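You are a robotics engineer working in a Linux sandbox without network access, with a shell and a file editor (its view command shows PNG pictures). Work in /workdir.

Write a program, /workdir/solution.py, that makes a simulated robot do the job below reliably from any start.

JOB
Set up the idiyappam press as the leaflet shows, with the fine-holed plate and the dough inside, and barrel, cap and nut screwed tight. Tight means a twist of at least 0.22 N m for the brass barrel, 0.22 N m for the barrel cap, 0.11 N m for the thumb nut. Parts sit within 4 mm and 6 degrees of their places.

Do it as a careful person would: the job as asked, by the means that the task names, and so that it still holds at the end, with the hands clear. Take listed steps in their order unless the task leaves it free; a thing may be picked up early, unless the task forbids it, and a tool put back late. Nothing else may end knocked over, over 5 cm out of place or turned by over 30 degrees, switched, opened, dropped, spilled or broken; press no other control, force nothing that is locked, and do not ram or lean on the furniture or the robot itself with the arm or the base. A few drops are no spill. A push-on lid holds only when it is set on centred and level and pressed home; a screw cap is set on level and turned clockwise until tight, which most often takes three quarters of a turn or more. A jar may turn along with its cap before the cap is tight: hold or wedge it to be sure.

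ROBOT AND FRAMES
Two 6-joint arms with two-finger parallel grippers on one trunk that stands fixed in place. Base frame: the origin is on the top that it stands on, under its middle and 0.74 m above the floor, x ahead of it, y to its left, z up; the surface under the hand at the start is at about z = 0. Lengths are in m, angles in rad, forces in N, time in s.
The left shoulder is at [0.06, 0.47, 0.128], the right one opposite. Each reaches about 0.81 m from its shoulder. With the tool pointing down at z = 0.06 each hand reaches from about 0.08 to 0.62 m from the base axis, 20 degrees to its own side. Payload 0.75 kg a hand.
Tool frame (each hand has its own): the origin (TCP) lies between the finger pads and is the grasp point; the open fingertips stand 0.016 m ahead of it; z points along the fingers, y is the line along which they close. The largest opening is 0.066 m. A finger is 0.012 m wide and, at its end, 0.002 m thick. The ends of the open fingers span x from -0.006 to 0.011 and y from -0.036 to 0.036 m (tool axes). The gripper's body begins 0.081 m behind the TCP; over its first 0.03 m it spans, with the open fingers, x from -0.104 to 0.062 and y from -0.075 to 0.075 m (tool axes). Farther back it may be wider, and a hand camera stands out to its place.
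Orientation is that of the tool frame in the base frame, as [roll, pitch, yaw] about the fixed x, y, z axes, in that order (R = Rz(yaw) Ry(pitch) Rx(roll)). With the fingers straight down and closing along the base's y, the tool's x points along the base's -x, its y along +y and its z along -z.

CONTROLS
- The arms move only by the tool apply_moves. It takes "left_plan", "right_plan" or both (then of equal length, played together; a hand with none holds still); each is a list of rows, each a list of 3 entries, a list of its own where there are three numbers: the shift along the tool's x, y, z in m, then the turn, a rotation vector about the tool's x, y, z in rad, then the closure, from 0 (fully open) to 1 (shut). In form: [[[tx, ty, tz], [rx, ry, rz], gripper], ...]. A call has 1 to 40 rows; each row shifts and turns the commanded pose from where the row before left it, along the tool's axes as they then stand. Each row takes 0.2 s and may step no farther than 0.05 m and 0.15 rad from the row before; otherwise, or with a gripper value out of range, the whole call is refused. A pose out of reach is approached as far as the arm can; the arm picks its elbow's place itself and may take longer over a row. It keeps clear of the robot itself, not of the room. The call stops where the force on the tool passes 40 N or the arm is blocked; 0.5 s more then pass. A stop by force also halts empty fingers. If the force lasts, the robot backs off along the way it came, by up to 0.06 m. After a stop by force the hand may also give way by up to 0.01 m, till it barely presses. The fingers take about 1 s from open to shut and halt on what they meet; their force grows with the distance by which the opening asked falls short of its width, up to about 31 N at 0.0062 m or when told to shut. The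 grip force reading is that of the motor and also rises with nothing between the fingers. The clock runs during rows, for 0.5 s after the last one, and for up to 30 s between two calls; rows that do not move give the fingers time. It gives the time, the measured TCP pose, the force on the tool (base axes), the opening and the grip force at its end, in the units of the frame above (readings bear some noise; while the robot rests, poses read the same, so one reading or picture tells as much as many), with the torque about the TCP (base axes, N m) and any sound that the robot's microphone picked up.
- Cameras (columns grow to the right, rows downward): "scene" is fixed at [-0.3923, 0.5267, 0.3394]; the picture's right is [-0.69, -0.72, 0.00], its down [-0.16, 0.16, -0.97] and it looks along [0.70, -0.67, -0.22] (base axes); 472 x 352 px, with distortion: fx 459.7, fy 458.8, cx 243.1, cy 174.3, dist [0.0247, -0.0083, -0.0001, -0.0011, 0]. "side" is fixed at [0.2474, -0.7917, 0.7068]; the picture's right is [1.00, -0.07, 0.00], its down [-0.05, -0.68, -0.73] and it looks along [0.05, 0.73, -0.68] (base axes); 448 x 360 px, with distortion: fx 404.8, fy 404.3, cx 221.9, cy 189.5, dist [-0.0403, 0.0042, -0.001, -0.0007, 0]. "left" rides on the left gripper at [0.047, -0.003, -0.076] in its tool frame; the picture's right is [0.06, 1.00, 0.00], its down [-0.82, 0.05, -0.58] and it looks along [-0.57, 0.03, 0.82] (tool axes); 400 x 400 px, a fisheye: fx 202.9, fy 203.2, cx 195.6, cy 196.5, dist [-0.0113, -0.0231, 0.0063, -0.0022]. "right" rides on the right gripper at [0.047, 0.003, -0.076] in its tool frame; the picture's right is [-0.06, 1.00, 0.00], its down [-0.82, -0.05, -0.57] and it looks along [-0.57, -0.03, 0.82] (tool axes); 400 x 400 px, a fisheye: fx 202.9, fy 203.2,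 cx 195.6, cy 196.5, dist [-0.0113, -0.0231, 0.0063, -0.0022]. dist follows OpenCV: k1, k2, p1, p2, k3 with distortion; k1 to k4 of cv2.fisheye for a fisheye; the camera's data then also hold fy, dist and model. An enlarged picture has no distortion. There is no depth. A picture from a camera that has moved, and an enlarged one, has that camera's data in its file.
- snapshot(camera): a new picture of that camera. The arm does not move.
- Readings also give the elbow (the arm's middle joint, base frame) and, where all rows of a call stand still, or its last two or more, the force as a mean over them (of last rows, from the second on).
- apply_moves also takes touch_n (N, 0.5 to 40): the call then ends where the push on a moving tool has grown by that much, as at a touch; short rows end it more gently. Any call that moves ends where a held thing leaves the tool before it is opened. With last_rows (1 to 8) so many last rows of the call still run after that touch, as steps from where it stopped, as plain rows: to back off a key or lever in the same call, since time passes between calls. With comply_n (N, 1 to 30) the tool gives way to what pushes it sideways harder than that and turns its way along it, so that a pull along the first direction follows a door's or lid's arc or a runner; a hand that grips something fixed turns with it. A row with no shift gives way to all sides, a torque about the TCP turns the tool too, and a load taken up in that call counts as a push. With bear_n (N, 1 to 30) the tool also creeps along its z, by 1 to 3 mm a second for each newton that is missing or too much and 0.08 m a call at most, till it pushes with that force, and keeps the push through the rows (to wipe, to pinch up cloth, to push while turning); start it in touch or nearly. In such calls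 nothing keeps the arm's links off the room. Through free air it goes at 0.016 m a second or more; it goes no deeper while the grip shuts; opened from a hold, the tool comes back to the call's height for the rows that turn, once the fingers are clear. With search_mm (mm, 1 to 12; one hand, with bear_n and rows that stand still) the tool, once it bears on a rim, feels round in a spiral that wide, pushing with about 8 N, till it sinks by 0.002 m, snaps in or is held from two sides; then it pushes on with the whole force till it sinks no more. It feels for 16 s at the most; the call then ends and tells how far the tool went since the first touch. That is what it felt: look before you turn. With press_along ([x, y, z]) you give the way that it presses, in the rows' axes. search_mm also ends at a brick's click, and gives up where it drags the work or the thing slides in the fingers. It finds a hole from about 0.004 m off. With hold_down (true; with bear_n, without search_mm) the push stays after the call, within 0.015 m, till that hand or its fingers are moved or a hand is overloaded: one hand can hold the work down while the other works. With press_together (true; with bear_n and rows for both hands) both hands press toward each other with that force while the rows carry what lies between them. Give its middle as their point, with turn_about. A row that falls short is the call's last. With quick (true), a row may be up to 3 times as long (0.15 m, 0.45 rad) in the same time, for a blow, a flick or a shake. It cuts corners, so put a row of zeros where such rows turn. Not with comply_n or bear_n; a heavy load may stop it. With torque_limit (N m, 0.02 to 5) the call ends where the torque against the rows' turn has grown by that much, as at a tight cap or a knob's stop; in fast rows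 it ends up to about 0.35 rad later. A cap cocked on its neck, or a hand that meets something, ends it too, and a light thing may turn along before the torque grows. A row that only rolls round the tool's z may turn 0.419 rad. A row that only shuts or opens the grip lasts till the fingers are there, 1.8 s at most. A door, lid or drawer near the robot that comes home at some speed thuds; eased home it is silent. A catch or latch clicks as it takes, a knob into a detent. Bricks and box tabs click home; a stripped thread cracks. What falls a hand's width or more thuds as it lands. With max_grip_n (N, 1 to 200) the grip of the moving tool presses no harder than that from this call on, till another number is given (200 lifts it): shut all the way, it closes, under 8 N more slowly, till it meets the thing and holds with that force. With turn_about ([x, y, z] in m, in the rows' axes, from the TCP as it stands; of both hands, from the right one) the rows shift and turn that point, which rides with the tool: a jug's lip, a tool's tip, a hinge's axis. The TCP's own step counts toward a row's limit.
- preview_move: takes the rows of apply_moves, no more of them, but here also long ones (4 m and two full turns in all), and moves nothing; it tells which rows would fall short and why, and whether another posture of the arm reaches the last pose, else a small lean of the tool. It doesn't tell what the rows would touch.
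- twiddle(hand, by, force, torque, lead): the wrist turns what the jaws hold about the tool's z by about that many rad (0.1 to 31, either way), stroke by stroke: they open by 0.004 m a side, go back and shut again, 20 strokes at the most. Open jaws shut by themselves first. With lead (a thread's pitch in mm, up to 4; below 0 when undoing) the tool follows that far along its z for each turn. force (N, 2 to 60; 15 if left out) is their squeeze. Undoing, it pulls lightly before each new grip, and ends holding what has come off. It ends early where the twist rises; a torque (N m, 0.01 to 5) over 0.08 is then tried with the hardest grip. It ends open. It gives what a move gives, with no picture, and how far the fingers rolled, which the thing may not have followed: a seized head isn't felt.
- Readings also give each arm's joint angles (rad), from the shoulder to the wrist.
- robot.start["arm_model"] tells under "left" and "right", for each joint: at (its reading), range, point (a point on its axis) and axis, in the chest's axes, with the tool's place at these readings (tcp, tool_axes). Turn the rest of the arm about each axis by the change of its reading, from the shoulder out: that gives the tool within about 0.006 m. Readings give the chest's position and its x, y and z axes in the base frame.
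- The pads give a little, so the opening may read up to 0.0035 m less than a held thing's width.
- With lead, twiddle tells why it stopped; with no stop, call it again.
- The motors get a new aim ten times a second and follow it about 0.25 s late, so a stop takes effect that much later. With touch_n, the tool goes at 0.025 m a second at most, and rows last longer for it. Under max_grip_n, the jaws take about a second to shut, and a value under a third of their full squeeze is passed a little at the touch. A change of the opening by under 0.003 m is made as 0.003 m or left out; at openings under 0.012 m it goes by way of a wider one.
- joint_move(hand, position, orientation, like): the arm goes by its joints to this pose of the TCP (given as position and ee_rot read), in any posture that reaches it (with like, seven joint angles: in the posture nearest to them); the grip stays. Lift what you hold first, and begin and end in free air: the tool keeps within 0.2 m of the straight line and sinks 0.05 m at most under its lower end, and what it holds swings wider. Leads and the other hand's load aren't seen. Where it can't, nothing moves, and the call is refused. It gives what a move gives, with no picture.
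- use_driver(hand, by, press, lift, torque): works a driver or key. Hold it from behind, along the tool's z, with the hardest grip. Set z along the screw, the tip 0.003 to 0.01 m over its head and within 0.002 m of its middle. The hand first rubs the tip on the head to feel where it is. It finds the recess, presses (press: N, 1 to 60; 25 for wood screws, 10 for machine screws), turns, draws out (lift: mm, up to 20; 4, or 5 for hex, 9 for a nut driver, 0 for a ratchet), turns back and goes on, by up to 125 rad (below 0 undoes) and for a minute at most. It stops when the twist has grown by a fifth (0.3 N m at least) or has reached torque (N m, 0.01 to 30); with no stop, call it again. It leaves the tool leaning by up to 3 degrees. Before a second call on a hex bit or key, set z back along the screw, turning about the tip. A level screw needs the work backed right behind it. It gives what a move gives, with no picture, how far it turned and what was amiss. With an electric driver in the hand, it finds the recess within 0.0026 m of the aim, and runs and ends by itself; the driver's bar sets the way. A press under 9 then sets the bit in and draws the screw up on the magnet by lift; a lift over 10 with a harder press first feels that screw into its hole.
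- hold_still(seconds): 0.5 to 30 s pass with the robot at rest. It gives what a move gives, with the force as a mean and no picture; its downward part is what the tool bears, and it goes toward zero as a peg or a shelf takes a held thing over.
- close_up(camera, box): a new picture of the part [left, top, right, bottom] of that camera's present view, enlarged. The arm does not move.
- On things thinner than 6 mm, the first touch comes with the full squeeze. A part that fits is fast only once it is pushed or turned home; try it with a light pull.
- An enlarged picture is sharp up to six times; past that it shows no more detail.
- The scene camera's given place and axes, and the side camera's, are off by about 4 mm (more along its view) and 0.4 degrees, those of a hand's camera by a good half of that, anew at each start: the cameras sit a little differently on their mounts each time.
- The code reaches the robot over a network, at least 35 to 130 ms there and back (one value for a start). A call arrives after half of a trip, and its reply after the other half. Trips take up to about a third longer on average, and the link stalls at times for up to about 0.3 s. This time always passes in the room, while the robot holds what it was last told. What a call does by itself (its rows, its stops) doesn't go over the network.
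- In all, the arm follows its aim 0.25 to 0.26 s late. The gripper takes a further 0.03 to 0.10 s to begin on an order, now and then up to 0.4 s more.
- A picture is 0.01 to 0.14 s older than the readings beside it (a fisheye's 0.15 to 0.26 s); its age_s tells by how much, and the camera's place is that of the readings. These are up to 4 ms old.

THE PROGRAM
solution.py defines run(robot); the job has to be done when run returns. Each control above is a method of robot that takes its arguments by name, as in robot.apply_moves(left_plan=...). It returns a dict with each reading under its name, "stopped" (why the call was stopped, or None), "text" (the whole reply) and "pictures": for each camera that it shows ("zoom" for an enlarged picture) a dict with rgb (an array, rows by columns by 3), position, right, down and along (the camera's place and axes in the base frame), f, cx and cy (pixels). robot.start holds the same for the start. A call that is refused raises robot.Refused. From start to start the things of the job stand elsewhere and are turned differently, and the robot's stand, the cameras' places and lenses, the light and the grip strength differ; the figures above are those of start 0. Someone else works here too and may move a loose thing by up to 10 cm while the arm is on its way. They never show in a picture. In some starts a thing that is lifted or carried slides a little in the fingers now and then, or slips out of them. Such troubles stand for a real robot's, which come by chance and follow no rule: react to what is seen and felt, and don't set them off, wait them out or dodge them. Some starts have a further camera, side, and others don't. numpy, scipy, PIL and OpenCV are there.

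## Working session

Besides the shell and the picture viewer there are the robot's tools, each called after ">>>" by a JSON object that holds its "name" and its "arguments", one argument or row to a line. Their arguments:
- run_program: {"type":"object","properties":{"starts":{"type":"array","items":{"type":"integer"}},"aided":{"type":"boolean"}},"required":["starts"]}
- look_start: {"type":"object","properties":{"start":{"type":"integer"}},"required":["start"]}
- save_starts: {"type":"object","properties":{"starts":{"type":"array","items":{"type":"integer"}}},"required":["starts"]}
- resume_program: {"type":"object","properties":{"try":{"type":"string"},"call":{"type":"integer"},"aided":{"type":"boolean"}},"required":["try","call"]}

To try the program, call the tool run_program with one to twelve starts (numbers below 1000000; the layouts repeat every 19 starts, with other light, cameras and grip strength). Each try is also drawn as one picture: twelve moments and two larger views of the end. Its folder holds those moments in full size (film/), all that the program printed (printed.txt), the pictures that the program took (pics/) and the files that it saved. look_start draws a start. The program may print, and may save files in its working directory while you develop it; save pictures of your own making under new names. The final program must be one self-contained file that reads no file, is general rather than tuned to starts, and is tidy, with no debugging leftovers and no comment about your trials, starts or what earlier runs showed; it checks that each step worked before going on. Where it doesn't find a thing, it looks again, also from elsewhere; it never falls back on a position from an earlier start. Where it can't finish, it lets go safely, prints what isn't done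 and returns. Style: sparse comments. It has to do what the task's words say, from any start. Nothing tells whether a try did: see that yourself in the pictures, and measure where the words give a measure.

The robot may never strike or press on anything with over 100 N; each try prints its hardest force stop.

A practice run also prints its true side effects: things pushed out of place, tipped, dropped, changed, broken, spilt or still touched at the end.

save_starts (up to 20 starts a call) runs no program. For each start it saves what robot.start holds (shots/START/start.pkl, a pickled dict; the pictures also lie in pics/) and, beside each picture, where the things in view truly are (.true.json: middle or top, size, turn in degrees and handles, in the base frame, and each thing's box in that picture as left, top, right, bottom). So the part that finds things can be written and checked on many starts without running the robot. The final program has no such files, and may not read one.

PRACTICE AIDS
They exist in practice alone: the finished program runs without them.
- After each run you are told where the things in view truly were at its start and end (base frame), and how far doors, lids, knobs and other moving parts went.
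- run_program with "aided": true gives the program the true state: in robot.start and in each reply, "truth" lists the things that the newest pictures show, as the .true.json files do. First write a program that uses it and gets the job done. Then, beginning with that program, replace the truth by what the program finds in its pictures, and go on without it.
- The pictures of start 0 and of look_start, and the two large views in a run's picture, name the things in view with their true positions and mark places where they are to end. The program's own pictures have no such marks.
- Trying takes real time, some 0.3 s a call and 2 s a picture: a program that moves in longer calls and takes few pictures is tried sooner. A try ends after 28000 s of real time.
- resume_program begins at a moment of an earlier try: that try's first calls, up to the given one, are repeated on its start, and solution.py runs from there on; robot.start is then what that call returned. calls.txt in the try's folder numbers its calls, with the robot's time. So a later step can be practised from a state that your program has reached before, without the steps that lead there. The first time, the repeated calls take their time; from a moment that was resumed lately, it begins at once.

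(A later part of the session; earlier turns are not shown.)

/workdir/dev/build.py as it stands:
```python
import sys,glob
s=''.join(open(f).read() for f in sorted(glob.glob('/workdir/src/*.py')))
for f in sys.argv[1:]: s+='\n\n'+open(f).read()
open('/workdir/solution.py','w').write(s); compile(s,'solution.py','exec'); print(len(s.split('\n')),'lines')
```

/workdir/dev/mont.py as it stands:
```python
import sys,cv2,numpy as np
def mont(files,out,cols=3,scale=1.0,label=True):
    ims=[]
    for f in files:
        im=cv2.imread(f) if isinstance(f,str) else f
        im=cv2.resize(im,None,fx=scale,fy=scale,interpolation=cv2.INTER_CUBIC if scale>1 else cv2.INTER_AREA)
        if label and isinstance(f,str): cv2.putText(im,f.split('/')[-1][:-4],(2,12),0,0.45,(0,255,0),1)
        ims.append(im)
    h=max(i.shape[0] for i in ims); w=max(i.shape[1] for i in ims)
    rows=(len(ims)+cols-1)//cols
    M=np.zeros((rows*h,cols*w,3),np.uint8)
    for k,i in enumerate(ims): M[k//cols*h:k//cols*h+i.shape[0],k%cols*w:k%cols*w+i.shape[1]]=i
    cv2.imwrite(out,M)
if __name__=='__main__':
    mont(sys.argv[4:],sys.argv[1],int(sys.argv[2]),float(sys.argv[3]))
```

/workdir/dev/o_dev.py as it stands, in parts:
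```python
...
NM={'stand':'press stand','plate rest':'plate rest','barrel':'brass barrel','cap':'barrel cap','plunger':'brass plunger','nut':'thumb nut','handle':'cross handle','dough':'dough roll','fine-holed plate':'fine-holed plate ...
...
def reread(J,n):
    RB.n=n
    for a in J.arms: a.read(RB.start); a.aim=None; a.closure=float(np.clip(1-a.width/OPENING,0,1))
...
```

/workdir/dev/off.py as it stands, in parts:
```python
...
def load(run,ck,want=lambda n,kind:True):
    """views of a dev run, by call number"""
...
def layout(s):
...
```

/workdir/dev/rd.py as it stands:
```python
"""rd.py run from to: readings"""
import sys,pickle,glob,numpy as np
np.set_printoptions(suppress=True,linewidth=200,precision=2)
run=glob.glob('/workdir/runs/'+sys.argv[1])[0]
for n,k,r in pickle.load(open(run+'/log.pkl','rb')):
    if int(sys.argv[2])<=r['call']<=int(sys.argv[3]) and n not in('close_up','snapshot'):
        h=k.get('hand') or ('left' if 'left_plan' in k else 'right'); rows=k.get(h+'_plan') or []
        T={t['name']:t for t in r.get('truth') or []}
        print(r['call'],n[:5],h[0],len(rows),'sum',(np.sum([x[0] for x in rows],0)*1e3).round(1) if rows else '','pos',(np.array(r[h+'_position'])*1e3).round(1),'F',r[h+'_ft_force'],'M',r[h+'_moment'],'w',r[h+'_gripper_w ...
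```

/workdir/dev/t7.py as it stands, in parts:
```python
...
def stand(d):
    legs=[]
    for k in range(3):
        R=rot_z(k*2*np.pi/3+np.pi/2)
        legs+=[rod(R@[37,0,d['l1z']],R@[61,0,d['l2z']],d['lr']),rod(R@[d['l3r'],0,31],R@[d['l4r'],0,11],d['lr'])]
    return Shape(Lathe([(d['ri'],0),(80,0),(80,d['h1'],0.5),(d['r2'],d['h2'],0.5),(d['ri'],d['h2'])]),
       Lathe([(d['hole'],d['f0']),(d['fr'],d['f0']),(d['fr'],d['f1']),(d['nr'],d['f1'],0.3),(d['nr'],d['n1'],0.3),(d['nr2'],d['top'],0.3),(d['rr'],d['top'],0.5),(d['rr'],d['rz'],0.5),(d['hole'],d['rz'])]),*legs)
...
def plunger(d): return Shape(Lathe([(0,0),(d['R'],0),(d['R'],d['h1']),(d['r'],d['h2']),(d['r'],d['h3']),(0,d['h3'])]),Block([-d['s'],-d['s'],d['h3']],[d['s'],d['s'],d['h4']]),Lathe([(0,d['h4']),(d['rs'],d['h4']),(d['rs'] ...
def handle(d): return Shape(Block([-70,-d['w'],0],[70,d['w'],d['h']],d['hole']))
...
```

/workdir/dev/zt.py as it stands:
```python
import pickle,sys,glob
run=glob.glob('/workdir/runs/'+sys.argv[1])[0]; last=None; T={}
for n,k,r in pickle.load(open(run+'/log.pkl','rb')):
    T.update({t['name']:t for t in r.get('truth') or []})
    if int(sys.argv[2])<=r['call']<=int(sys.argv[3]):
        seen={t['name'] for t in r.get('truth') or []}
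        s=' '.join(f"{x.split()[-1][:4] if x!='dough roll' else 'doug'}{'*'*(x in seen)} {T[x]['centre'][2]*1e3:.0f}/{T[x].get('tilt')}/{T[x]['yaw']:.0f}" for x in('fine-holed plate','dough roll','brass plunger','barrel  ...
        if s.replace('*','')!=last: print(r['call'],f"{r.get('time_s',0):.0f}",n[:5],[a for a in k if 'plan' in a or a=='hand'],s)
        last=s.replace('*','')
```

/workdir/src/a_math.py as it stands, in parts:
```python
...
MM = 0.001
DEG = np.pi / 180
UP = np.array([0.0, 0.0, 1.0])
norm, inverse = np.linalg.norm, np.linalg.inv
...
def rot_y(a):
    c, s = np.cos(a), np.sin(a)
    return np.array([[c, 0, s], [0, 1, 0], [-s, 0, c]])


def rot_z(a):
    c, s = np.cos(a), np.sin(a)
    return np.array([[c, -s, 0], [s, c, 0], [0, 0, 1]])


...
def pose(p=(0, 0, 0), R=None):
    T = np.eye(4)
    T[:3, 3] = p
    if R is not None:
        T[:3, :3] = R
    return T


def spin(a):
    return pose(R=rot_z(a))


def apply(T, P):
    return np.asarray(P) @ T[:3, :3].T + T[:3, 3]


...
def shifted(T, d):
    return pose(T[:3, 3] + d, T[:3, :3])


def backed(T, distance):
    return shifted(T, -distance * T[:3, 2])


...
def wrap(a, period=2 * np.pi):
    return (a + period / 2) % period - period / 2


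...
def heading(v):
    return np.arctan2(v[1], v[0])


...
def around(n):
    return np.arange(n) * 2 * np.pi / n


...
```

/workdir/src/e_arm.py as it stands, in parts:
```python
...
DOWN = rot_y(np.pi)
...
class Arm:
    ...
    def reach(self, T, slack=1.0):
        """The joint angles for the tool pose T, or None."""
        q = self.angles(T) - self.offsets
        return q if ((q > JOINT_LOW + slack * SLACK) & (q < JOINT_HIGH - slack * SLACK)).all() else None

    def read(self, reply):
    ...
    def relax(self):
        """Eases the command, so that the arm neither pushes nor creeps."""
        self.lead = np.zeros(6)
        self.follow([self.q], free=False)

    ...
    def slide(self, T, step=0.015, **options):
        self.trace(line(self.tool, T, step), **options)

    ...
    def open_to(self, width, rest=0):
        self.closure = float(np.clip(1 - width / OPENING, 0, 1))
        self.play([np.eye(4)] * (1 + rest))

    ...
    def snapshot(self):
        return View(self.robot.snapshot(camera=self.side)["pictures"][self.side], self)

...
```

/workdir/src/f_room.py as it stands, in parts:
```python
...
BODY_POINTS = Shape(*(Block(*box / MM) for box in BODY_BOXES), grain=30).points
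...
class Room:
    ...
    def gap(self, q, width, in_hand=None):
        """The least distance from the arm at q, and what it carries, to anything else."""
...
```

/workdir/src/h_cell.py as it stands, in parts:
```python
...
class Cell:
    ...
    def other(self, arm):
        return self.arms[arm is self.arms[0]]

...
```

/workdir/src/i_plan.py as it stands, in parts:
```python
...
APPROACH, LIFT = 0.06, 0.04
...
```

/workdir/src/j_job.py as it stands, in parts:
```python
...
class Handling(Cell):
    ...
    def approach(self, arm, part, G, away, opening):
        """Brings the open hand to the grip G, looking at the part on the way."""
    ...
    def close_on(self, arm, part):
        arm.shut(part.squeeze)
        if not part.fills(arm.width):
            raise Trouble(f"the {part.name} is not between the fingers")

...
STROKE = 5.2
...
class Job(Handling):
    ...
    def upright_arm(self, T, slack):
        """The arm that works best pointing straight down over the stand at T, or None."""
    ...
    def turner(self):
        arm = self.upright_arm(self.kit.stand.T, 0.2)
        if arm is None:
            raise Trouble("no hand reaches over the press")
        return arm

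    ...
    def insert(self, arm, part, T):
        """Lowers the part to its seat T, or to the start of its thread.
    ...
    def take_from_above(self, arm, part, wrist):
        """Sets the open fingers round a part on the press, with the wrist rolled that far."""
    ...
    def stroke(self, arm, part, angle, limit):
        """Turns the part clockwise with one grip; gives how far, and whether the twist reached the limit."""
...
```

```bash
cd /workdir && python3 dev/zt.py 044_start18 600 662; echo; python3 dev/zt.py 044_start3 630 830 | head -30; echo;  python3 dev/zt.py 044_start8 610 830 | head -30; echo; python3 dev/zt.py 044_start5 655 1100 | cut -c1-150 | awk '{print $1,$2,$3,$4,$8,$10,$14,$16}' | head -70
```

```text
600 960 apply ['right_plan'] plat* 72/0/164 doug* 98/0/116 plun* 174/2/6 cap* 140/0/130 hand* 207/2/8 nut* 225/2/153
601 962 apply ['right_plan'] plat* 72/0/164 doug* 99/0/116 plun* 174/1/-3 cap* 140/0/130 hand* 207/1/-1 nut* 225/1/141
606 968 apply ['left_plan'] plat* 72/0/164 doug* 98/0/116 plun* 173/0/-3 cap* 140/0/130 hand* 207/0/-1 nut* 224/0/141
623 989 apply ['right_plan'] plat* 72/0/164 doug* 99/0/117 plun* 174/0/9 cap* 140/0/130 hand* 207/0/11 nut* 224/0/153
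624 991 apply ['right_plan'] plat* 72/0/164 doug* 98/0/117 plun* 173/0/9 cap* 140/0/130 hand* 207/0/11 nut* 224/0/153

630 967 apply ['left_plan'] plat* 72/0/-30 doug* 99/0/-47 plun* 174/0/-88 cap* 140/0/29 hand* 207/0/2 nut* 224/0/99
631 968 apply ['left_plan'] plat* 72/0/-30 doug* 99/0/-47 plun* 173/0/-88 cap* 140/0/29 hand* 207/0/2 nut* 224/0/99
633 970 apply ['left_plan'] plat* 72/0/-30 doug* 99/0/-47 plun* 174/0/-88 cap* 140/0/29 hand* 207/0/2 nut* 224/0/99
634 971 apply ['left_plan'] plat* 72/0/-30 doug* 99/0/-47 plun* 174/0/-84 cap* 140/0/29 hand* 207/0/6 nut* 224/0/96
639 977 apply ['right_plan'] plat* 72/0/-30 doug* 99/0/-47 plun* 174/0/-80 cap* 140/0/29 hand* 207/0/10 nut* 224/0/100
640 978 apply ['right_plan'] plat* 72/0/-30 doug* 98/0/-47 plun* 173/0/-80 cap* 140/0/29 hand* 207/0/10 nut* 224/0/100

610 968 apply ['left_plan'] plat* 72/0/-120 doug* 99/0/-77 plun* 174/1/-84 cap* 140/0/171 hand* 207/1/-83 nut* 225/1/-137
613 972 apply ['left_plan'] plat* 72/0/-120 doug* 98/0/-77 plun* 173/1/-87 cap* 140/0/171 hand* 207/1/-85 nut* 224/1/-147
614 972 joint ['hand'] plat* 72/0/-120 doug* 98/0/-77 plun* 174/1/-87 cap* 140/0/171 hand* 207/1/-85 nut* 224/1/-147
617 976 apply ['left_plan'] plat* 72/0/-120 doug* 99/0/-77 plun* 174/1/-87 cap* 140/0/171 hand* 207/1/-85 nut* 224/1/-147
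618 977 apply ['right_plan'] plat* 72/0/-120 doug* 98/0/-77 plun* 173/0/-87 cap* 140/0/171 hand* 206/0/-85 nut* 224/0/-147
619 979 apply ['right_plan'] plat* 72/0/-120 doug* 98/0/-77 plun* 173/0/-87 cap* 140/0/171 hand* 207/0/-85 nut* 224/0/-147
642 1036 apply ['right_plan'] plat* 72/0/-120 doug* 98/0/-77 plun* 173/0/-51 cap* 140/0/171 hand* 207/0/-50 nut* 224/0/-111
653 1046 apply ['right_plan'] plat* 72/0/-120 doug* 99/0/-77 plun* 174/1/-51 cap* 140/0/171 hand* 207/1/-50 nut* 225/1/-111
668 1070 apply ['left_plan'] plat* 72/0/-120 doug* 98/0/-80 plun* 173/1/-179 cap* 140/0/171 hand* 207/1/-178 nut* 224/1/121
669 1071 joint ['hand'] plat* 72/0/-120 doug* 98/0/-79 plun* 173/1/-179 cap* 140/0/171 hand* 207/1/-178 nut* 224/1/121
678 1082 apply ['left_plan'] plat* 72/0/-120 doug* 98/0/-80 plun* 173/1/148 cap* 140/0/171 hand* 207/1/149 nut* 224/1/88
681 1085 apply ['left_plan'] plat* 72/0/-120 doug* 98/0/-80 plun* 173/0/148 cap* 140/0/171 hand* 207/0/149 nut* 224/0/88
682 1086 apply ['left_plan'] plat* 72/0/-120 doug* 99/0/-80 plun* 174/0/148 cap* 140/0/171 hand* 207/0/149 nut* 224/0/88
683 1088 apply ['right_plan'] plat* 72/0/-120 doug* 98/0/-80 plun* 172/0/148 cap* 140/0/171 hand* 206/0/149 nut* 223/0/88
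684 1089 apply ['right_plan'] plat* 72/0/-120 doug* 97/0/-80 plun* 171/0/148 cap* 140/0/171 hand* 204/0/149 nut* 222/0/88

655 0 close [] 99/0/-81 174/3/-7 208/3/-97 225/3/22
660 1036 apply ['left_plan'] 99/1/-83 174/2/149 208/2/58 225/2/176
662 1038 apply ['left_plan'] 98/0/-83 174/2/149 207/2/58 225/2/176
663 1038 apply ['left_plan'] 99/0/-83 174/2/149 207/2/58 225/2/176
669 1045 apply ['right_plan'] 98/0/-83 172/0/148 205/0/58 223/0/176
670 1046 apply ['right_plan'] 97/0/-83 171/0/148 205/0/58 222/0/176
705 1118 apply ['right_plan'] 97/0/-83 171/0/149 205/0/58 222/0/176
706 1119 apply ['left_plan'] 98/0/-83 172/0/149 205/0/58 222/0/176
707 1125 apply ['left_plan'] 98/0/-83 172/0/149 206/0/58 223/0/176
709 1127 apply ['left_plan'] 98/0/-83 173/0/149 206/0/58 224/0/176
720 1136 apply ['left_plan'] 98/0/-83 173/0/149 207/0/58 224/0/176
725 1154 apply ['left_plan'] 98/0/-89 173/0/-140 207/0/129 224/0/-114
733 1163 apply ['left_plan'] 98/0/-89 174/0/-140 207/0/129 224/0/-114
734 1165 apply ['left_plan'] 99/0/-89 174/0/-140 207/0/129 224/0/-114
735 1180 apply ['left_plan'] 98/0/-94 173/0/-68 207/0/-158 224/0/-43
736 1180 apply ['left_plan'] 98/0/-94 173/0/-68 207/0/-159 224/0/-43
738 1185 apply ['left_plan'] 98/0/-95 173/0/-68 207/0/-159 224/0/-43
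740 1187 apply ['left_plan'] 98/0/-95 173/0/-68 207/0/-158 224/0/-43
742 1190 apply ['left_plan'] 98/0/-95 173/1/-68 207/1/-158 224/1/-43
743 1204 apply ['left_plan'] 98/0/-99 173/1/24 207/1/-67 224/1/30
749 1211 apply ['left_plan'] 98/0/-99 174/1/24 207/1/-67 224/1/30
751 1226 apply ['left_plan'] 98/0/-104 173/1/97 206/1/7 224/1/99
752 1227 apply ['left_plan'] 98/0/-104 173/1/97 206/1/6 224/1/99
759 1237 apply ['left_plan'] 98/0/-104 173/1/98 207/1/7 224/1/100
760 1240 apply ['left_plan'] 98/0/-104 174/1/85 207/1/-6 224/1/67
761 1241 joint ['hand'] 98/0/-104 174/1/85 207/1/-6 224/1/68
763 1243 apply ['left_plan'] 99/0/-104 174/1/85 207/1/-6 224/1/68
769 1249 apply ['left_plan'] 99/0/-104 174/0/85 207/0/-6 225/0/68
770 1263 apply ['left_plan'] 99/0/-105 174/0/153 208/0/62 225/0/135
771 1264 apply ['left_plan'] 99/0/-105 174/0/152 208/0/62 225/0/135
772 1265 apply ['left_plan'] 99/0/-105 174/1/153 208/1/62 225/1/135
773 1269 apply ['left_plan'] 99/0/-105 174/1/153 207/1/62 225/1/135
780 1282 apply ['left_plan'] 98/0/-106 173/1/25 206/1/-65 224/1/5
783 1284 apply ['left_plan'] 98/0/-106 173/0/25 206/0/-65 224/0/5
790 1299 apply ['left_plan'] 98/0/-108 173/1/-100 206/1/169 224/1/-127
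793 1302 apply ['left_plan'] 98/0/-108 173/1/-100 207/1/169 224/1/-127
801 1310 apply ['left_plan'] 98/0/-108 174/1/-100 207/1/169 224/1/-127
802 1310 apply ['left_plan'] 99/0/-108 174/1/-100 207/1/169 224/1/-127
803 1312 apply ['left_plan'] 98/0/-108 174/1/-100 207/1/169 225/1/-127
804 1318 apply ['left_plan'] 99/0/-108 174/1/-164 207/1/105 225/1/169
813 1328 apply ['left_plan'] 99/0/-108 174/1/-180 207/1/89 225/1/153
814 1329 joint ['hand'] 99/0/-108 174/1/-180 207/1/90 225/1/153
815 1330 apply ['left_plan'] 98/0/-108 174/1/-180 207/1/90 224/1/153
816 1331 apply ['left_plan'] 99/0/-108 174/1/-180 207/1/90 224/1/153
818 1334 apply ['right_plan'] 98/0/-108 173/0/179 207/0/88 224/0/152
819 1335 apply ['right_plan'] 98/0/-108 173/0/-179 207/0/90 224/0/154
858 1414 apply ['left_plan'] 99/0/-108 173/0/-179 207/0/90 224/0/154
869 1424 apply ['left_plan'] 99/0/-109 174/0/-179 207/0/90 224/0/153
870 1439 apply ['left_plan'] 98/0/-114 173/1/-117 207/1/152 224/1/-145
871 1440 apply ['left_plan'] 98/0/-114 174/1/-117 207/1/152 224/1/-145
872 1441 apply ['left_plan'] 99/0/-114 174/1/-117 207/1/152 225/1/-145
873 1444 apply ['left_plan'] 99/0/-115 174/1/-117 207/1/152 225/1/-145
882 1453 apply ['left_plan'] 99/0/-115 174/1/-117 207/1/152 225/1/-144
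883 1456 apply ['left_plan'] 99/0/-115 174/1/-153 207/1/116 224/1/172
884 1457 joint ['hand'] 99/0/-115 174/1/-153 207/1/116 224/1/173
893 1472 apply ['left_plan'] 98/1/-116 173/2/94 207/2/3 224/2/54
894 1473 joint ['hand'] 98/0/-116 173/2/94 207/2/3 224/2/54
899 1478 apply ['left_plan'] 98/0/-116 174/2/94 207/2/3 224/2/54
901 1480 apply ['left_plan'] 98/0/-116 174/2/94 207/2/3 225/2/54
906 1485 apply ['left_plan'] 98/0/-116 174/1/94 207/1/3 225/1/54
907 1487 apply ['left_plan'] 99/0/-116 174/1/91 207/1/0 225/1/50
908 1488 joint ['hand'] 98/0/-116 173/1/91 207/1/0 224/1/50
909 1489 apply ['left_plan'] 98/0/-116 173/1/91 206/1/0 224/1/50
910 1490 apply ['left_plan'] 98/0/-116 173/1/91 207/1/0 224/1/50
912 1493 apply ['right_plan'] 98/0/-116 173/0/97 207/0/6 224/0/56
946 1563 apply ['right_plan'] 99/0/-116 174/1/95 207/1/4 225/1/54
948 1570 apply ['left_plan'] 99/0/-116 174/1/94 207/1/3 225/1/54
950 1572 apply ['left_plan'] 99/0/-117 174/1/94 207/1/3 225/1/53
960 1596 apply ['left_plan'] 99/0/-117 175/3/-173 209/3/96 226/3/146
962 1598 apply ['left_plan'] 99/0/-117 175/3/-173 208/3/96 226/3/146
```

```bash
cd /workdir && cat > dev/t50.py <<'E'
import sys; sys.path.insert(0,'/workdir/dev')
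exec(open('/workdir/dev/off.py').read())
for s in range(19):
    J=layout(s); K=J.kit; S=K.stand.T
    if not J.upright_arm(S,0.8):
        print(s,'needs move',S[:2,3]); continue
    arm=J.turner(); h=J.other(arm)
    for p in K.parts: p.T=S@pose(p.seat*UP)
    room=J.room(h,K.handle,alone=True)
    swept=[apply(K.cap.T@pose(0.107*UP,DOWN)@spin(a),BODY_POINTS) for a in around(12)]
    room.points=np.concatenate([room.points,*swept]); out=[]
    for k in range(6):
        best=(9,)
        for slope,roll,r in itertools.product((-0.3,-0.15,0,0.15),around(2),(0.066,)):
            G=spin(k*np.pi/3)@pose((r,0,0.008),rot_y(-np.pi/2-slope)@rot_z(roll)); T=K.handle.T@G
            qs=[h.reach(backed(T,d),0.5) for d in(0,0.05)]
            if all(q is not None for q in qs) and np.ptp(qs,axis=0).max()<1:
                clear=min(room.gap(q,0.046) for q in qs); c=max(map(strain,qs))+3*np.exp(-clear/0.01)
                if c<best[0]: best=(c,slope,round(T[2,0],1),round(clear*1e3),round(heading(T[:,2])/DEG))
        if best[0]<9: out.append('c%.1f sl%.2f cam%+.0f cl%d hd%d'%best)
    print(s,h.side,S[:2,3],' | '.join(out))
E
OMP_NUM_THREADS=1 python3 dev/t50.py
```

```text
0 left [ 0.29 -0.08] c0.2 sl0.00 cam+1 cl33 hd-119
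1 right [0.23 0.1 ] c0.1 sl-0.15 cam+1 cl40 hd107
2 left [ 0.27 -0.09] c0.1 sl0.00 cam+1 cl33 hd-107
3 needs move [0.18 0.  ]
4 right [0.23 0.03] c0.3 sl-0.30 cam-1 cl35 hd131
5 right [0.19 0.01] c0.2 sl-0.15 cam+1 cl40 hd114
6 left [ 0.22 -0.09] c0.2 sl0.00 cam+1 cl33 hd-93
7 needs move [ 0.16 -0.06]
8 needs move [0.28 0.01]
9 needs move [0.16 0.05]
10 left [ 0.23 -0.11] c0.3 sl-0.15 cam-1 cl24 hd-118
11 right [0.2  0.04] c0.2 sl-0.15 cam+1 cl40 hd103
12 left [ 0.26 -0.1 ] c0.2 sl0.00 cam+1 cl33 hd-89
13 left [ 0.26 -0.05] c0.3 sl0.00 cam+1 cl33 hd-134 | c0.9 sl0.00 cam+1 cl33 hd-74
14 needs move [0.29 0.01]
15 left [ 0.19 -0.03] c0.3 sl-0.30 cam-1 cl33 hd-135
16 needs move [ 0.33 -0.05]
17 right [0.33 0.07] c0.3 sl0.00 cam+1 cl33 hd76 | c1.4 sl-0.15 cam-1 cl25 hd136
18 needs move [ 0.39 -0.02]
```

```bash
cd /workdir && python3 - <<'E'
import pickle,glob,numpy as np
from scipy.spatial.transform import Rotation as R
for run in sorted(glob.glob('/workdir/runs/044*')):
    T={};c=0;o=[]
    for n,k,r in pickle.load(open(run+'/log.pkl','rb')):
        T.update({t['name']:t for t in r.get('truth') or []})
        if 0<k.get('torque_limit',1)<0.2:
            h='right' if 'left_plan' in k else 'left'; c+=1
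            M=R.from_euler('xyz',r[h+'_ee_rot']).as_matrix(); hd=np.degrees(np.arctan2(M[1,2],M[0,2]))
            if c==1: o.append(f"{h} cam{M[2,0]:+.1f} hd{hd:.0f} z{r[h+'_position'][2]}")
            if 7<=c<14: o.append(f"{(T['cross handle']['yaw']-hd)%180:.0f}")
    print(run[-7:],*o)
E
```

```text
_start1 right cam+1.0 hd85 z0.1712 81 77 51 57
start10 left cam-1.0 hd-128 z0.1702 67 47 4 161 90 69
start18 left cam-1.0 hd-88 z0.1626 96 88 87
_start3 right cam-1.0 hd137 z0.1644 84 62 45 49
_start5 right cam-1.0 hd139 z0.1595 94 147 126 66 162 124 99
_start8 right cam-1.0 hd114 z0.1674 85 0 174 163 161 68 35
```

```bash
cd /workdir && cat > dev/o_t.py <<'E'
RESUME='/workdir/runs/044_start10/ck_478.pkl'
def yy(tag):
    RB.snapshot(camera='scene'); t=RB.truth; n,h,p=(t[NM[k]] for k in('nut','handle','plunger'))
    print(RB.n,tag,f"n-p {(n['yaw']-p['yaw'])%360:.0f} h-p {(h['yaw']-p['yaw'])%360:.0f} han {h['yaw']:.0f} z {p['centre'][2]} {h['centre'][2]} tilt {p['tilt']} cap {t['barrel cap']['yaw']} stand {t['press stand']['yaw']}")
def brace(room, cap):
    arm, options = room.arm, []
    swept = [apply(cap @ pose(0.107 * UP, DOWN) @ spin(a), BODY_POINTS) for a in around(12)]
    room.points = np.concatenate([room.points, *swept])
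    for turn, slope, roll in itertools.product(around(36), (0, -0.15), around(2)):
        G = backed(pose(0.079 * UP, rot_z(turn)) @ pose((-0.064,0,0), rot_y(np.pi / 2 + slope) @ rot_z(roll)), 0)
        qs = [arm.reach(backed(cap @ G, away), 0.5) for away in (0, 0.05)]
        if all(q is not None for q in qs) and np.ptp(qs, axis=0).max() < 1:
            clear = min(room.gap(q, 0.046) for q in qs)
            if clear > 3 * MM:
                options.append((max(map(strain, qs)) + 3 * np.exp(-clear / 0.01) + abs(slope), G))
    return min(options, key=lambda option: option[0])[1]
def go(J):
    reread(J,553); K=J.kit; h,arm=J.arms; h.closure=1.0
    K.nut.T=shifted(K.nut.T,-5*MM*UP); yy('begin')
    for lim in (0.07,0.07):
        r=J.stroke(arm,K.nut,STROKE,lim); yy(f'stroke {r} Mz {RB.log[-4][2]["right_moment"][2]}')
        if r[1]: break
    h.open_to(K.plunger.opening,rest=1); h.slide(backed(h.tool,APPROACH),rest=2); yy('released')
    G=brace(J.room(h,K.handle,alone=True),K.cap.T); way=heading((K.cap.T@G)[:,2]); print('way',way/DEG,(K.cap.T@G)[2,:3])
    for _ in range(2):
        off=(RB.truth['cross handle']['yaw']*DEG-way+0.05)%np.pi-0.05
        if abs(off)<0.05: break
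        J.take_from_above(arm,K.nut,-off/2); J.close_on(arm,K.nut); arm.roll(off,0.1); arm.relax(); arm.open_to(K.nut.opening); yy(f'turned {off/DEG:.0f}')
    K.handle.T=pose(K.handle.T[:3,3],rot_z(RB.truth['cross handle']['yaw']*DEG))
    Gh=inverse(pose(K.handle.T[:3,3],rot_z(way+wrap(heading(K.handle.T[:,0])-way,np.pi)*0)))@K.cap.T@G
    K.handle.T=pose(K.handle.T[:3,3],rot_z(way+wrap(heading(K.handle.T[:,0])-way,np.pi)))
    J.approach(h,K.handle,Gh,0.05,K.handle.opening); h.relax(); J.close_on(h,K.handle); yy(f'held w{h.width}')
    for lim in (0.12,0.16,0.2,0.2,0.24):
        r=J.stroke(arm,K.nut,STROKE,lim); yy(f'stroke {lim} {r} Mz {RB.log[-5][2]["right_moment"][2]}')
    arm.slide(backed(arm.tool,K.nut.away),rest=2)
    h.open_to(K.handle.opening,rest=1); h.slide(backed(h.tool,0.05),rest=2); yy('released'); RB.hold_still(seconds=3); yy('later')
E
python3 dev/build.py dev/o_dev.py dev/o_t.py
```

```text
1924 lines
```

>>> {"name": "resume_program", "arguments": {
  "try": "044_start10",
  "call": 553,
  "aided": true
}}

```text
start 10: the program ran to its end; ended at 985 s after 33 calls; force stops 0; side effects: none; picture: runs/045_start10/film.png
truly, at the start (base frame, m): press stand middle [0.229, -0.105, 0.036], turned -178.0 degrees; fine-holed plate middle [0.279, 0.178, 0.026], turned -90.0 degrees; dough roll middle [0.059, 0.225, 0.027], turned -61.0 degrees; brass plunger middle [0.035, -0.298, 0.053], turned 178.0 degrees; cross handle middle [0.217, -0.359, 0.008], turned -175.0 degrees; brass barrel middle [0.11, 0.077, 0.029], turned -167.0 degrees; barrel cap middle [0.074, -0.127, 0.012], turned 30.0 degrees; thumb nut middle [0.262, -0.271, 0.01], turned 148.0 degrees; steel canister middle [0.54, 0.52, 0.068], turned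 -76.0 degrees; star plate middle [0.279, 0.258, 0.026], turned -90.0 degrees; plate rest middle [0.279, 0.178, 0.011], turned -90.0 degrees
truly, at the end (base frame, m): press stand middle [0.228, -0.105, 0.036], turned -178.0 degrees; fine-holed plate middle [0.228, -0.105, 0.072], turned -45.0 degrees; dough roll middle [0.229, -0.104, 0.098], turned 15.0 degrees; brass plunger middle [0.228, -0.105, 0.173], turned 162.0 degrees; cross handle middle [0.229, -0.104, 0.207], turned -108.0 degrees; brass barrel middle [0.228, -0.105, 0.1], turned -114.0 degrees; barrel cap middle [0.228, -0.105, 0.14], turned 121.0 degrees; thumb nut middle [0.228, -0.105, 0.224], turned 83.0 degrees; slotted plate middle [0.278, 0.098, 0.026], turned -60.0 degrees; leaflet middle [0.467, -0.009, 0.133], turned -93.0 degrees; plate rest middle [0.279, 0.178, 0.011], turned -90.0 degrees; star plate middle [0.279, 0.258, 0.026], turned -90.0 degrees; steel saucer middle [0.059, 0.225, 0.006], turned -61.0 degrees
554 begin n-p 6 h-p 90 han -60 z 0.174 0.207 tilt 1 cap 121.0 stand -178.0
569 stroke (np.float64(1.4892161775357018), True) Mz -0.08 n-p 281 h-p 91 han -60 z 0.174 0.207 tilt 1 cap 121.0 stand -178.0
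573 released n-p 281 h-p 91 han -60 z 0.173 0.207 tilt 0 cap 121.0 stand -178.0
way -107.43513874362952 [ 1. -0. -0.]
585 turned 47 n-p 281 h-p 90 han -108 z 0.173 0.207 tilt 0 cap 121.0 stand -178.0
Traceback (most recent call last):
  File "solution.py", line 1878, in run
    go(JOB)
    ~~^^^^^
  File "solution.py", line 1919, in go
    J.approach(h,K.handle,Gh,0.05,K.handle.opening); h.relax(); J.close_on(h,K.handle); yy(f'held w{h.width}')
    ~~~~~~~~~~^^^^^^^^^^^^^^^^^^^^^^^^^^^^^^^^^^^^^
  File "solution.py", line 1359, in approach
    self.travel(arm, backed(part.T @ G, away))
    ~~~~~~~~~~~^^^^^^^^^^^^^^^^^^^^^^^^^^^^^^^
  File "solution.py", line 1057, in travel
    arm.follow(self.room(arm).route(q), rest=2)
               ~~~~~~~~~~~~~~~~~~~~^^^
  File "solution.py", line 842, in route
    raise Trouble(f"there is no clear way for the {arm.side} arm")
<run_path>.Trouble: there is no clear way for the left arm
```

```bash
cd /workdir && sed -i 's|    J.approach(h,K.handle,Gh,0.05|    arm.slide(backed(arm.tool,K.nut.away),rest=2); J.park(arm); J.approach(h,K.handle,Gh,0.05|' dev/o_t.py && python3 dev/build.py dev/o_dev.py dev/o_t.py
```

```text
1924 lines
```

>>> {"name": "resume_program", "arguments": {
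  "try": "044_start10",
  "call": 553,
  "aided": true
}}

```text
start 10: the program ran to its end; ended at 989 s after 33 calls; force stops 0; side effects: none; picture: runs/046_start10/film.png
truly, at the start (base frame, m): press stand middle [0.229, -0.105, 0.036], turned -178.0 degrees; fine-holed plate middle [0.279, 0.178, 0.026], turned -90.0 degrees; dough roll middle [0.059, 0.225, 0.027], turned -61.0 degrees; brass plunger middle [0.035, -0.298, 0.053], turned 178.0 degrees; cross handle middle [0.217, -0.359, 0.008], turned -175.0 degrees; brass barrel middle [0.11, 0.077, 0.029], turned -167.0 degrees; barrel cap middle [0.074, -0.127, 0.012], turned 30.0 degrees; thumb nut middle [0.262, -0.271, 0.01], turned 148.0 degrees; steel canister middle [0.54, 0.52, 0.068], turned -76.0 degrees; star plate middle [0.279, 0.258, 0.026], turned -90.0 degrees; plate rest middle [0.279, 0.178, 0.011], turned -90.0 degrees
truly, at the end (base frame, m): press stand middle [0.228, -0.105, 0.036], turned -178.0 degrees; brass plunger middle [0.228, -0.105, 0.173], turned 162.0 degrees; cross handle middle [0.228, -0.105, 0.207], turned -108.0 degrees; brass barrel middle [0.228, -0.105, 0.1], turned -114.0 degrees; barrel cap middle [0.228, -0.105, 0.14], turned 121.0 degrees; thumb nut middle [0.228, -0.105, 0.224], turned 82.0 degrees; slotted plate middle [0.278, 0.098, 0.026], turned -60.0 degrees; leaflet middle [0.467, -0.009, 0.133], turned -93.0 degrees; plate rest middle [0.279, 0.178, 0.011], turned -90.0 degrees; star plate middle [0.279, 0.258, 0.026], turned -90.0 degrees; steel saucer middle [0.059, 0.225, 0.006], turned -61.0 degrees
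554 begin n-p 6 h-p 90 han -60 z 0.174 0.207 tilt 1 cap 121.0 stand -178.0
568 stroke (np.float64(1.5503080811644219), True) Mz -0.14 n-p 280 h-p 91 han -62 z 0.174 0.207 tilt 1 cap 121.0 stand -178.0
572 released n-p 280 h-p 91 han -62 z 0.173 0.207 tilt 0 cap 121.0 stand -178.0
way -107.43513874362952 [ 1. -0. -0.]
583 turned 45 n-p 280 h-p 90 han -108 z 0.173 0.207 tilt 0 cap 121.0 stand -178.0
Traceback (most recent call last):
  File "solution.py", line 1878, in run
    go(JOB)
    ~~^^^^^
  File "solution.py", line 1919, in go
    arm.slide(backed(arm.tool,K.nut.away),rest=2); J.park(arm); J.approach(h,K.handle,Gh,0.05,K.handle.opening); h.relax(); J.close_on(h,K.handle); yy(f'held w{h.width}')
                                                                ~~~~~~~~~~^^^^^^^^^^^^^^^^^^^^^^^^^^^^^^^^^^^^^
  File "solution.py", line 1359, in approach
    self.travel(arm, backed(part.T @ G, away))
    ~~~~~~~~~~~^^^^^^^^^^^^^^^^^^^^^^^^^^^^^^^
  File "solution.py", line 1057, in travel
    arm.follow(self.room(arm).route(q), rest=2)
               ~~~~~~~~~~~~~~~~~~~~^^^
  File "solution.py", line 842, in route
    raise Trouble(f"there is no clear way for the {arm.side} arm")
<run_path>.Trouble: there is no clear way for the left arm
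```

```bash
cd /workdir && sed -i 's|J.park(arm); J.approach(h|J.park(h); J.approach(h|' dev/o_t.py && python3 dev/build.py dev/o_dev.py dev/o_t.py
```

```text
1924 lines
```

>>> {"name": "resume_program", "arguments": {
  "try": "044_start10",
  "call": 553,
  "aided": true
}}

```text
start 10: the program ran to its end; ended at 1071 s after 105 calls; force stops 0; side effects: none; picture: runs/047_start10/film.png
truly, at the start (base frame, m): press stand middle [0.229, -0.105, 0.036], turned -178.0 degrees; fine-holed plate middle [0.279, 0.178, 0.026], turned -90.0 degrees; dough roll middle [0.059, 0.225, 0.027], turned -61.0 degrees; brass plunger middle [0.035, -0.298, 0.053], turned 178.0 degrees; cross handle middle [0.217, -0.359, 0.008], turned -175.0 degrees; brass barrel middle [0.11, 0.077, 0.029], turned -167.0 degrees; barrel cap middle [0.074, -0.127, 0.012], turned 30.0 degrees; thumb nut middle [0.262, -0.271, 0.01], turned 148.0 degrees; steel canister middle [0.54, 0.52, 0.068], turned -76.0 degrees; star plate middle [0.279, 0.258, 0.026], turned -90.0 degrees; plate rest middle [0.279, 0.178, 0.011], turned -90.0 degrees
truly, at the end (base frame, m): press stand middle [0.228, -0.105, 0.036], turned -178.0 degrees; brass plunger middle [0.228, -0.105, 0.173], turned 162.0 degrees; cross handle middle [0.229, -0.104, 0.207], turned -108.0 degrees; brass barrel middle [0.228, -0.105, 0.1], turned -114.0 degrees; barrel cap middle [0.228, -0.105, 0.14], turned 121.0 degrees; thumb nut middle [0.228, -0.105, 0.224], turned -14.0 degrees; slotted plate middle [0.278, 0.098, 0.026], turned -60.0 degrees; leaflet middle [0.467, -0.009, 0.133], turned -93.0 degrees; plate rest middle [0.279, 0.178, 0.011], turned -90.0 degrees; star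 plate middle [0.279, 0.258, 0.026], turned -90.0 degrees; steel saucer middle [0.059, 0.225, 0.006], turned -61.0 degrees
554 begin n-p 6 h-p 90 han -60 z 0.174 0.207 tilt 1 cap 121.0 stand -178.0
567 stroke (np.float64(1.5776134288255186), True) Mz -0.06 n-p 279 h-p 91 han -62 z 0.174 0.207 tilt 1 cap 121.0 stand -178.0
571 released n-p 279 h-p 91 han -62 z 0.173 0.207 tilt 0 cap 121.0 stand -178.0
way -107.43513874362952 [ 1. -0. -0.]
583 turned 45 n-p 279 h-p 90 han -108 z 0.173 0.207 tilt 0 cap 121.0 stand -178.0
597 held w0.0228 n-p 279 h-p 91 han -107 z 0.174 0.207 tilt 0 cap 121.0 stand -178.0
609 stroke 0.12 (np.float64(0.6358314794324575), True) Mz 0.02 n-p 241 h-p 90 han -108 z 0.173 0.206 tilt 0 cap 121.0 stand -178.0
619 stroke 0.16 (np.float64(0.3411247545046421), True) Mz 0.03 n-p 220 h-p 90 han -108 z 0.173 0.206 tilt 0 cap 121.0 stand -178.0
630 stroke 0.2 (np.float64(0.5000982442015012), True) Mz 0.02 n-p 203 h-p 90 han -108 z 0.173 0.206 tilt 0 cap 121.0 stand -178.0
642 stroke 0.2 (np.float64(0.08840301803679962), True) Mz -0.01 n-p 193 h-p 90 han -108 z 0.173 0.207 tilt 0 cap 121.0 stand -178.0
652 stroke 0.24 (np.float64(0.13820664256955695), True) Mz -0.02 n-p 184 h-p 90 han -108 z 0.173 0.207 tilt 0 cap 121.0 stand -178.0
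656 released n-p 184 h-p 90 han -108 z 0.173 0.207 tilt 0 cap 121.0 stand -178.0
658 later n-p 184 h-p 90 han -108 z 0.173 0.207 tilt 0 cap 121.0 stand -178.0
```

```bash
cd /workdir && cat > dev/caps.py <<'E'
"""barrel and cap strokes: true yaw steps, wrist steps and moments"""
import pickle,sys,glob,numpy as np
for run in sorted(glob.glob('/workdir/runs/'+sys.argv[1]+'*')):
    L=pickle.load(open(run+'/log.pkl','rb')); T={}; out=[]; prev=None; y0=None
    for n,k,r in L:
        old=dict(T); T.update({t['name']:t for t in r.get('truth') or []})
        if 0.25<k.get('torque_limit',0):
            h='left' if 'left_plan' in k else 'right'
            nm='barrel cap' if T['barrel cap']['centre'][2]>0.13 else 'brass barrel'
            d=(old[nm]['yaw']-T[nm]['yaw'])%360; w=abs(r[h+'_joint angles'][6]-prev[h+'_joint angles'][6])*57.3
            out.append(f"{nm[-3:]} {d:.0f}/{w:.0f} M{prev[h+'_moment'][2]:+.2f}>{r[h+'_moment'][2]:+.2f}{'T' if r['stopped'] else ''}" if r['stopped'] else f'{d:.0f}')
            ds=(T['press stand']['yaw']-old['press stand']['yaw'])
            if abs(ds)>1: out.append(f'STAND{ds:.0f}')
        if 'left_moment' in r: prev=r
    print(run[-7:],' | '.join(out))
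E
python3 dev/caps.py 044; python3 dev/rd.py 047_start10 597 660 | grep -E ' 39 |joint' | cut -c1-200
```

```text
_start1 297 | 298 | 300 | rel 15/18 M+0.02>-0.30T | rel 6/4 M+0.00>-0.11T | 301 | 295 | 292 | cap 9/14 M+0.00>-0.43T | cap 4/17 M-0.04>-0.37T
start10 297 | 294 | 291 | rel 15/20 M-0.04>-0.45T | rel 3/3 M-0.03>-0.12T | 297 | 302 | 293 | cap 9/12 M+0.03>-0.41T | cap 1/14 M-0.01>-0.18T
start18 298 | 301 | rel 292/295 M-0.01>-0.02T | rel 7/10 M-0.02>-0.41T | 299 | 297 | 293 | cap 8/11 M+0.03>-0.45T | cap 4/16 M+0.00>-0.45T
_start3 299 | 294 | 293 | rel 10/17 M-0.03>-0.46T | rel 3/5 M+0.01>-0.45T | 297 | 299 | 295 | cap 6/11 M-0.01>-0.44T | cap 4/13 M+0.02>-0.40T
_start5 298 | 299 | rel 296/295 M-0.01>-0.05T | rel 7/9 M+0.00>-0.41T | 298 | 294 | 292 | cap 14/18 M+0.01>-0.46T | cap 4/3 M-0.05>-0.13T
_start8 298 | 299 | rel 294/296 M-0.01>-0.03T | rel 7/10 M+0.02>-0.43T | 297 | 297 | cap 298/295 M+0.03>+0.01T | cap 6/6 M+0.00>-0.40T
605 apply r 39 sum [0.  0.  0.8] pos [ 228.6 -107.3  236.4] F [1.6, 2.7, 2.9] M [-0.16, 0.11, -0.09] w 0.027 g 27.0 stopped in row 7 (right hand):
606 joint r 0 sum  pos [ 228.6 -107.3  236.2] F [1.0, 2.7, 3.0] M [-0.19, 0.09, -0.01] w 0.027 g 27.4 None
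615 apply r 39 sum [0.  0.  0.8] pos [ 229.3 -107.1  235.6] F [0.8, 2.1, 0.2] M [-0.04, 0.15, -0.11] w 0.0267 g 27.0 stopped in row 5 (right hand):
616 joint r 0 sum  pos [ 229.4 -107.   235.4] F [1.8, 3.4, 3.4] M [-0.28, 0.03, 0.02] w 0.0267 g 27.0 None
626 apply r 39 sum [0.  0.  0.8] pos [ 227.2 -107.5  235.4] F [1.2, 2.0, 0.3] M [-0.06, 0.1, -0.16] w 0.0267 g 27.0 stopped in row 6 (right hand):
627 joint r 0 sum  pos [ 227.2 -107.4  235.2] F [1.0, 2.4, 3.9] M [-0.26, 0.08, 0.01] w 0.0267 g 27.3 None
638 apply r 39 sum [0.  0.  0.8] pos [ 229.  -106.7  235.8] F [2.2, 3.1, 2.1] M [-0.07, 0.03, -0.11] w 0.0267 g 26.9 stopped in row 4 (right hand):
639 joint r 0 sum  pos [ 229.  -106.7  235.8] F [1.5, 2.9, 1.7] M [-0.18, 0.08, 0.04] w 0.0267 g 26.2 None
648 apply r 39 sum [0.  0.  0.8] pos [ 227.8 -107.3  236.8] F [0.3, 1.7, -0.7] M [0.0, 0.07, -0.22] w 0.0264 g 27.2 stopped in row 4 (right hand):
649 joint r 0 sum  pos [ 227.8 -107.3  236.8] F [0.6, 2.9, 0.7] M [-0.17, 0.05, -0.01] w 0.0264 g 27.4 None
```

```bash
cd /workdir && python3 dev/lg.py 044_start5 660 680 | cut -c1-220; python3 dev/rd.py 044_start5 660 680 'cross handle' | cut -c1-230
```

```text
# 044_start5
660 1036 !! stopped in row 30 (left hand): the torque grew by the amount asked; the commanded pose is now the measured one
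663 1038 -> stroke (3.865,True) true [0.207, 0.027, 0.225] yaw 176.0 tilt 2 z236.3
663 1038 x the nut does not get tight
663 1038 x the nut does not get tight
663 1038 == recover: ck_663
663 1038 recover nut
663 1038 free_hands
673 1049 take_stock
674 1058 x the right arm was stopped on its way
674 1058 x the right arm was stopped on its way
674 1058 == recover: ck_674
674 1058 recover nut
674 1058 free_hands
676 1060 take_stock
660 apply l 39 sum [0.  0.  0.8] pos [214.5  28.1 238.2] F [0.5, 0.6, -0.6] M [0.02, -0.05, -0.07] w 0.0264 g 23.0 stopped in row 30 (left hand): ([0.207, 0.026, 0.208], 58.0, 2)
661 joint l 0 sum  pos [214.5  28.1 238.2] F [-0.4, 1.2, 0.4] M [-0.15, -0.09, -0.03] w 0.0264 g 23.0 None ([0.207, 0.026, 0.208], 58.0, 2)
662 apply l 1 sum [ 0.1 -0.1 -0.3] pos [214.5  28.2 237.9] F [1.9, -7.7, 5.1] M [0.17, 0.12, 0.07] w 0.0264 g 23.4 None ([0.207, 0.026, 0.207], 58.0, 2)
663 apply l 1 sum [0. 0. 0.] pos [214.5  28.6 236.2] F [-0.4, 2.0, -2.3] M [-0.19, -0.01, -0.01] w 0.0504 g 0.0 None ([0.207, 0.026, 0.207], 58.0, 2)
664 apply l 2 sum [0. 0. 0.] pos [214.5  28.6 236.5] F [0.3, 1.2, -2.9] M [-0.19, -0.02, -0.01] w 0.066 g 0.0 None ([0.207, 0.026, 0.207], 58.0, 2)
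665 apply l 2 sum [  0.9   1.1 -18. ] pos [213.5  29.9 261.4] F [-2.1, 6.6, -4.2] M [-0.13, -0.02, -0.02] w 0.066 g 0.2 None ([0.207, 0.026, 0.207], 58.0, 2)
666 apply l 2 sum [  1.5  -1.1 -19.7] pos [213.2  29.9 279.6] F [-2.2, 8.2, -4.5] M [-0.16, -0.04, -0.01] w 0.066 g 0.2 None ([0.207, 0.026, 0.207], 58.0, 2)
667 apply l 2 sum [  1.   -0.5 -18.3] pos [211.9  30.1 300.6] F [-2.3, 9.0, -4.8] M [-0.1, -0.1, -0.02] w 0.066 g 0.1 None ([0.207, 0.026, 0.207], 58.0, 2)
668 apply l 1 sum [0. 0. 0.] pos [211.9  30.  300.6] F [-1.8, 8.3, -5.7] M [-0.15, -0.11, 0.02] w 0.066 g 0.2 None ([0.207, 0.026, 0.207], 58.0, 2)
669 apply r 2 sum [0. 0. 0.] pos [187.9  28.7 161.3] F [-1.6, -0.8, -0.1] M [-0.08, -0.1, -0.11] w 0.0312 g 0.0 None ([0.21, 0.026, 0.205], 58.0, 0)
670 apply r 2 sum [-6.7  2.9 -9.2] pos [193.7  20.5 161.9] F [2.9, 4.6, -2.9] M [-0.04, -0.04, -0.21] w 0.0312 g 0.2 None ([0.21, 0.026, 0.205], 58.0, 0)
671 apply r 2 sum [ 0.1  2.4 -7.4] pos [199.4  15.5 162.1] F [4.5, 4.0, -2.2] M [-0.01, -0.02, -0.18] w 0.0312 g 0.1 None ([0.21, 0.026, 0.205], 58.0, 0)
672 apply r 2 sum [  0.4   1.1 -10.2] pos [206.    7.2 161.7] F [4.2, 5.4, -3.4] M [-0.04, -0.02, -0.2] w 0.0312 g 0.1 None ([0.21, 0.026, 0.205], 58.0, 0)
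673 apply r 1 sum [0. 0. 0.] pos [205.6   6.5 161.1] F [4.3, 5.3, -2.7] M [-0.08, -0.13, -0.08] w 0.066 g 0.1 None ([0.21, 0.026, 0.205], 58.0, 0)
674 apply r 40 sum [ 286.   -88.2 -333.8] pos [ 267.6 -501.2  239.6] F [3.2, 0.8, 1.1] M [0.06, -0.15, 0.02] w 0.066 g 0.0 None ([0.21, 0.026, 0.205], 58.0, 0)
675 apply l 1 sum [0. 0. 0.] pos [212.   29.6 300.3] F [-1.3, 3.9, -2.1] M [-0.07, -0.03, 0.0] w 0.066 g 0.1 None ([0.21, 0.026, 0.205], 58.0, 0)
676 apply r 1 sum [0. 0. 0.] pos [ 267.3 -501.2  239.5] F [2.4, -0.9, 0.9] M [0.03, -0.16, 0.03] w 0.066 g 0.0 None ([0.21, 0.026, 0.205], 58.0, 0)
677 joint r 0 sum  pos [ 261.9 -507.9  240. ] F [3.4, 0.2, 1.9] M [0.05, -0.18, 0.03] w 0.066 g 0.0 None ([0.21, 0.026, 0.205], 58.0, 0)
678 apply r 3 sum [-25.4  -4.9 -10.4] pos [ 282.2 -512.8  247.4] F [-3.2, -0.4, -2.3] M [0.04, -0.04, 0.02] w 0.066 g 0.1 None ([0.21, 0.026, 0.205], 58.0, 0)
679 apply l 29 sum [274.9 203.5  78.3] pos [379.5 384.3 253.1] F [5.3, -2.1, 2.4] M [0.07, 0.13, 0.02] w 0.066 g 0.1 None ([0.21, 0.026, 0.205], 58.0, 0)
```

```bash
cd /workdir && python3 - <<'E'
import pickle,glob,numpy as np
np.set_printoptions(suppress=True,linewidth=200,precision=1)
for run in ('044_start5','044_start10'):
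    L=pickle.load(open('/workdir/runs/'+run+'/log.pkl','rb')); print(run)
    for i,(n,k,r) in enumerate(L):
        if 'torque_limit' in k and r['call']<665 and (r['stopped'] or r['call']>570):
            o='right' if 'left_plan' in k else 'left'
            print(r['call'],'T' if r['stopped'] else ' ',o,*[np.array(L[j][2][o+'_position'])*1e3 for j in(i-1,i,i+3)],L[i+3][2][o+'_ft_force'],r[o+'_gripper_width'])
E
```

```text
044_start5
189 T right [ 287.4 -512.3  250.1] [ 287.4 -512.3  250.1] [ 287.4 -512.3  250.1] [0.0, -0.1, -0.1] 0.066
198 T right [ 287.4 -512.3  250.1] [ 287.4 -512.3  250.1] [ 287.4 -512.3  250.1] [0.8, -0.1, -0.5] 0.066
391 T right [ 282.3 -504.7  245.6] [ 282.3 -504.7  245.6] [ 282.3 -504.7  245.6] [-0.7, -0.2, -1.3] 0.066
401 T right [ 282.3 -504.7  245.6] [ 282.3 -504.7  245.6] [ 282.3 -504.7  245.6] [-0.1, -0.1, -0.2] 0.066
578   right [199.8  17.2 159.7] [200.2  17.3 159.6] [200.   17.4 159.8] [0.2, -0.2, 0.9] 0.0112
588   right [200.   17.3 159.8] [200.2  17.7 160.7] [199.8  17.2 159.8] [-0.1, 1.0, -0.2] 0.0112
598 T right [199.7  17.2 159.8] [196.6  19.9 160.9] [196.9  20.2 160.2] [-0.9, -0.4, -1.2] 0.0088
612 T right [197.   20.  159.9] [194.6  22.  160.6] [194.7  22.1 160.7] [-0.1, -0.3, -0.2] 0.0084
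625 T right [194.6  22.2 160.5] [193.7  23.3 160.8] [193.8  23.3 160.9] [-1.1, -0.7, -0.4] 0.008
637 T right [193.9  23.4 160.9] [192.   25.  161.3] [192.1  25.1 161.3] [-0.2, 0.4, -1.3] 0.008
650 T right [192.1  25.1 161. ] [190.1  26.8 160.9] [190.1  26.8 160.9] [0.6, 0.5, -1.3] 0.0072
660 T right [190.1  26.9 160.6] [187.8  28.6 161.4] [187.9  28.7 161.2] [-1.6, -1.0, 1.3] 0.0064
044_start10
203 T left [294.5 497.  251.1] [294.5 497.  251.1] [294.5 497.  251.1] [-0.1, 0.3, 0.1] 0.066
216 T left [294.5 497.  251.1] [294.2 497.  251.1] [294.2 497.  251.1] [1.1, -0.6, 0.9] 0.066
395 T left [294.2 498.2 249.5] [294.2 498.2 249.5] [294.2 498.2 249.5] [-0.2, 0.0, -0.4] 0.0606
407 T left [294.2 498.2 249.5] [294.2 498.2 249.5] [294.2 498.2 249.5] [-0.5, 0.6, 0.0] 0.0606
569 T left [ 227.2 -105.3  170.7] [ 226.7 -105.6  171.6] [ 227.  -105.8  170.6] [-0.2, -0.6, 0.1] 0.0081
583 T left [ 227.  -105.8  171.1] [ 225.8 -107.2  171.2] [ 225.9 -107.2  171.1] [0.7, -2.2, 0.6] 0.0081
638 T left [ 230.8 -103.6  171.3] [ 227.1 -106.   171.9] [ 227.  -106.1  171.9] [0.7, -0.6, 0.3] 0.0081
647 T left [ 227.  -106.2  171.8] [ 226.  -106.9  171.6] [ 226.  -107.   171.6] [-0.6, -1.8, 0.1] 0.0081
```

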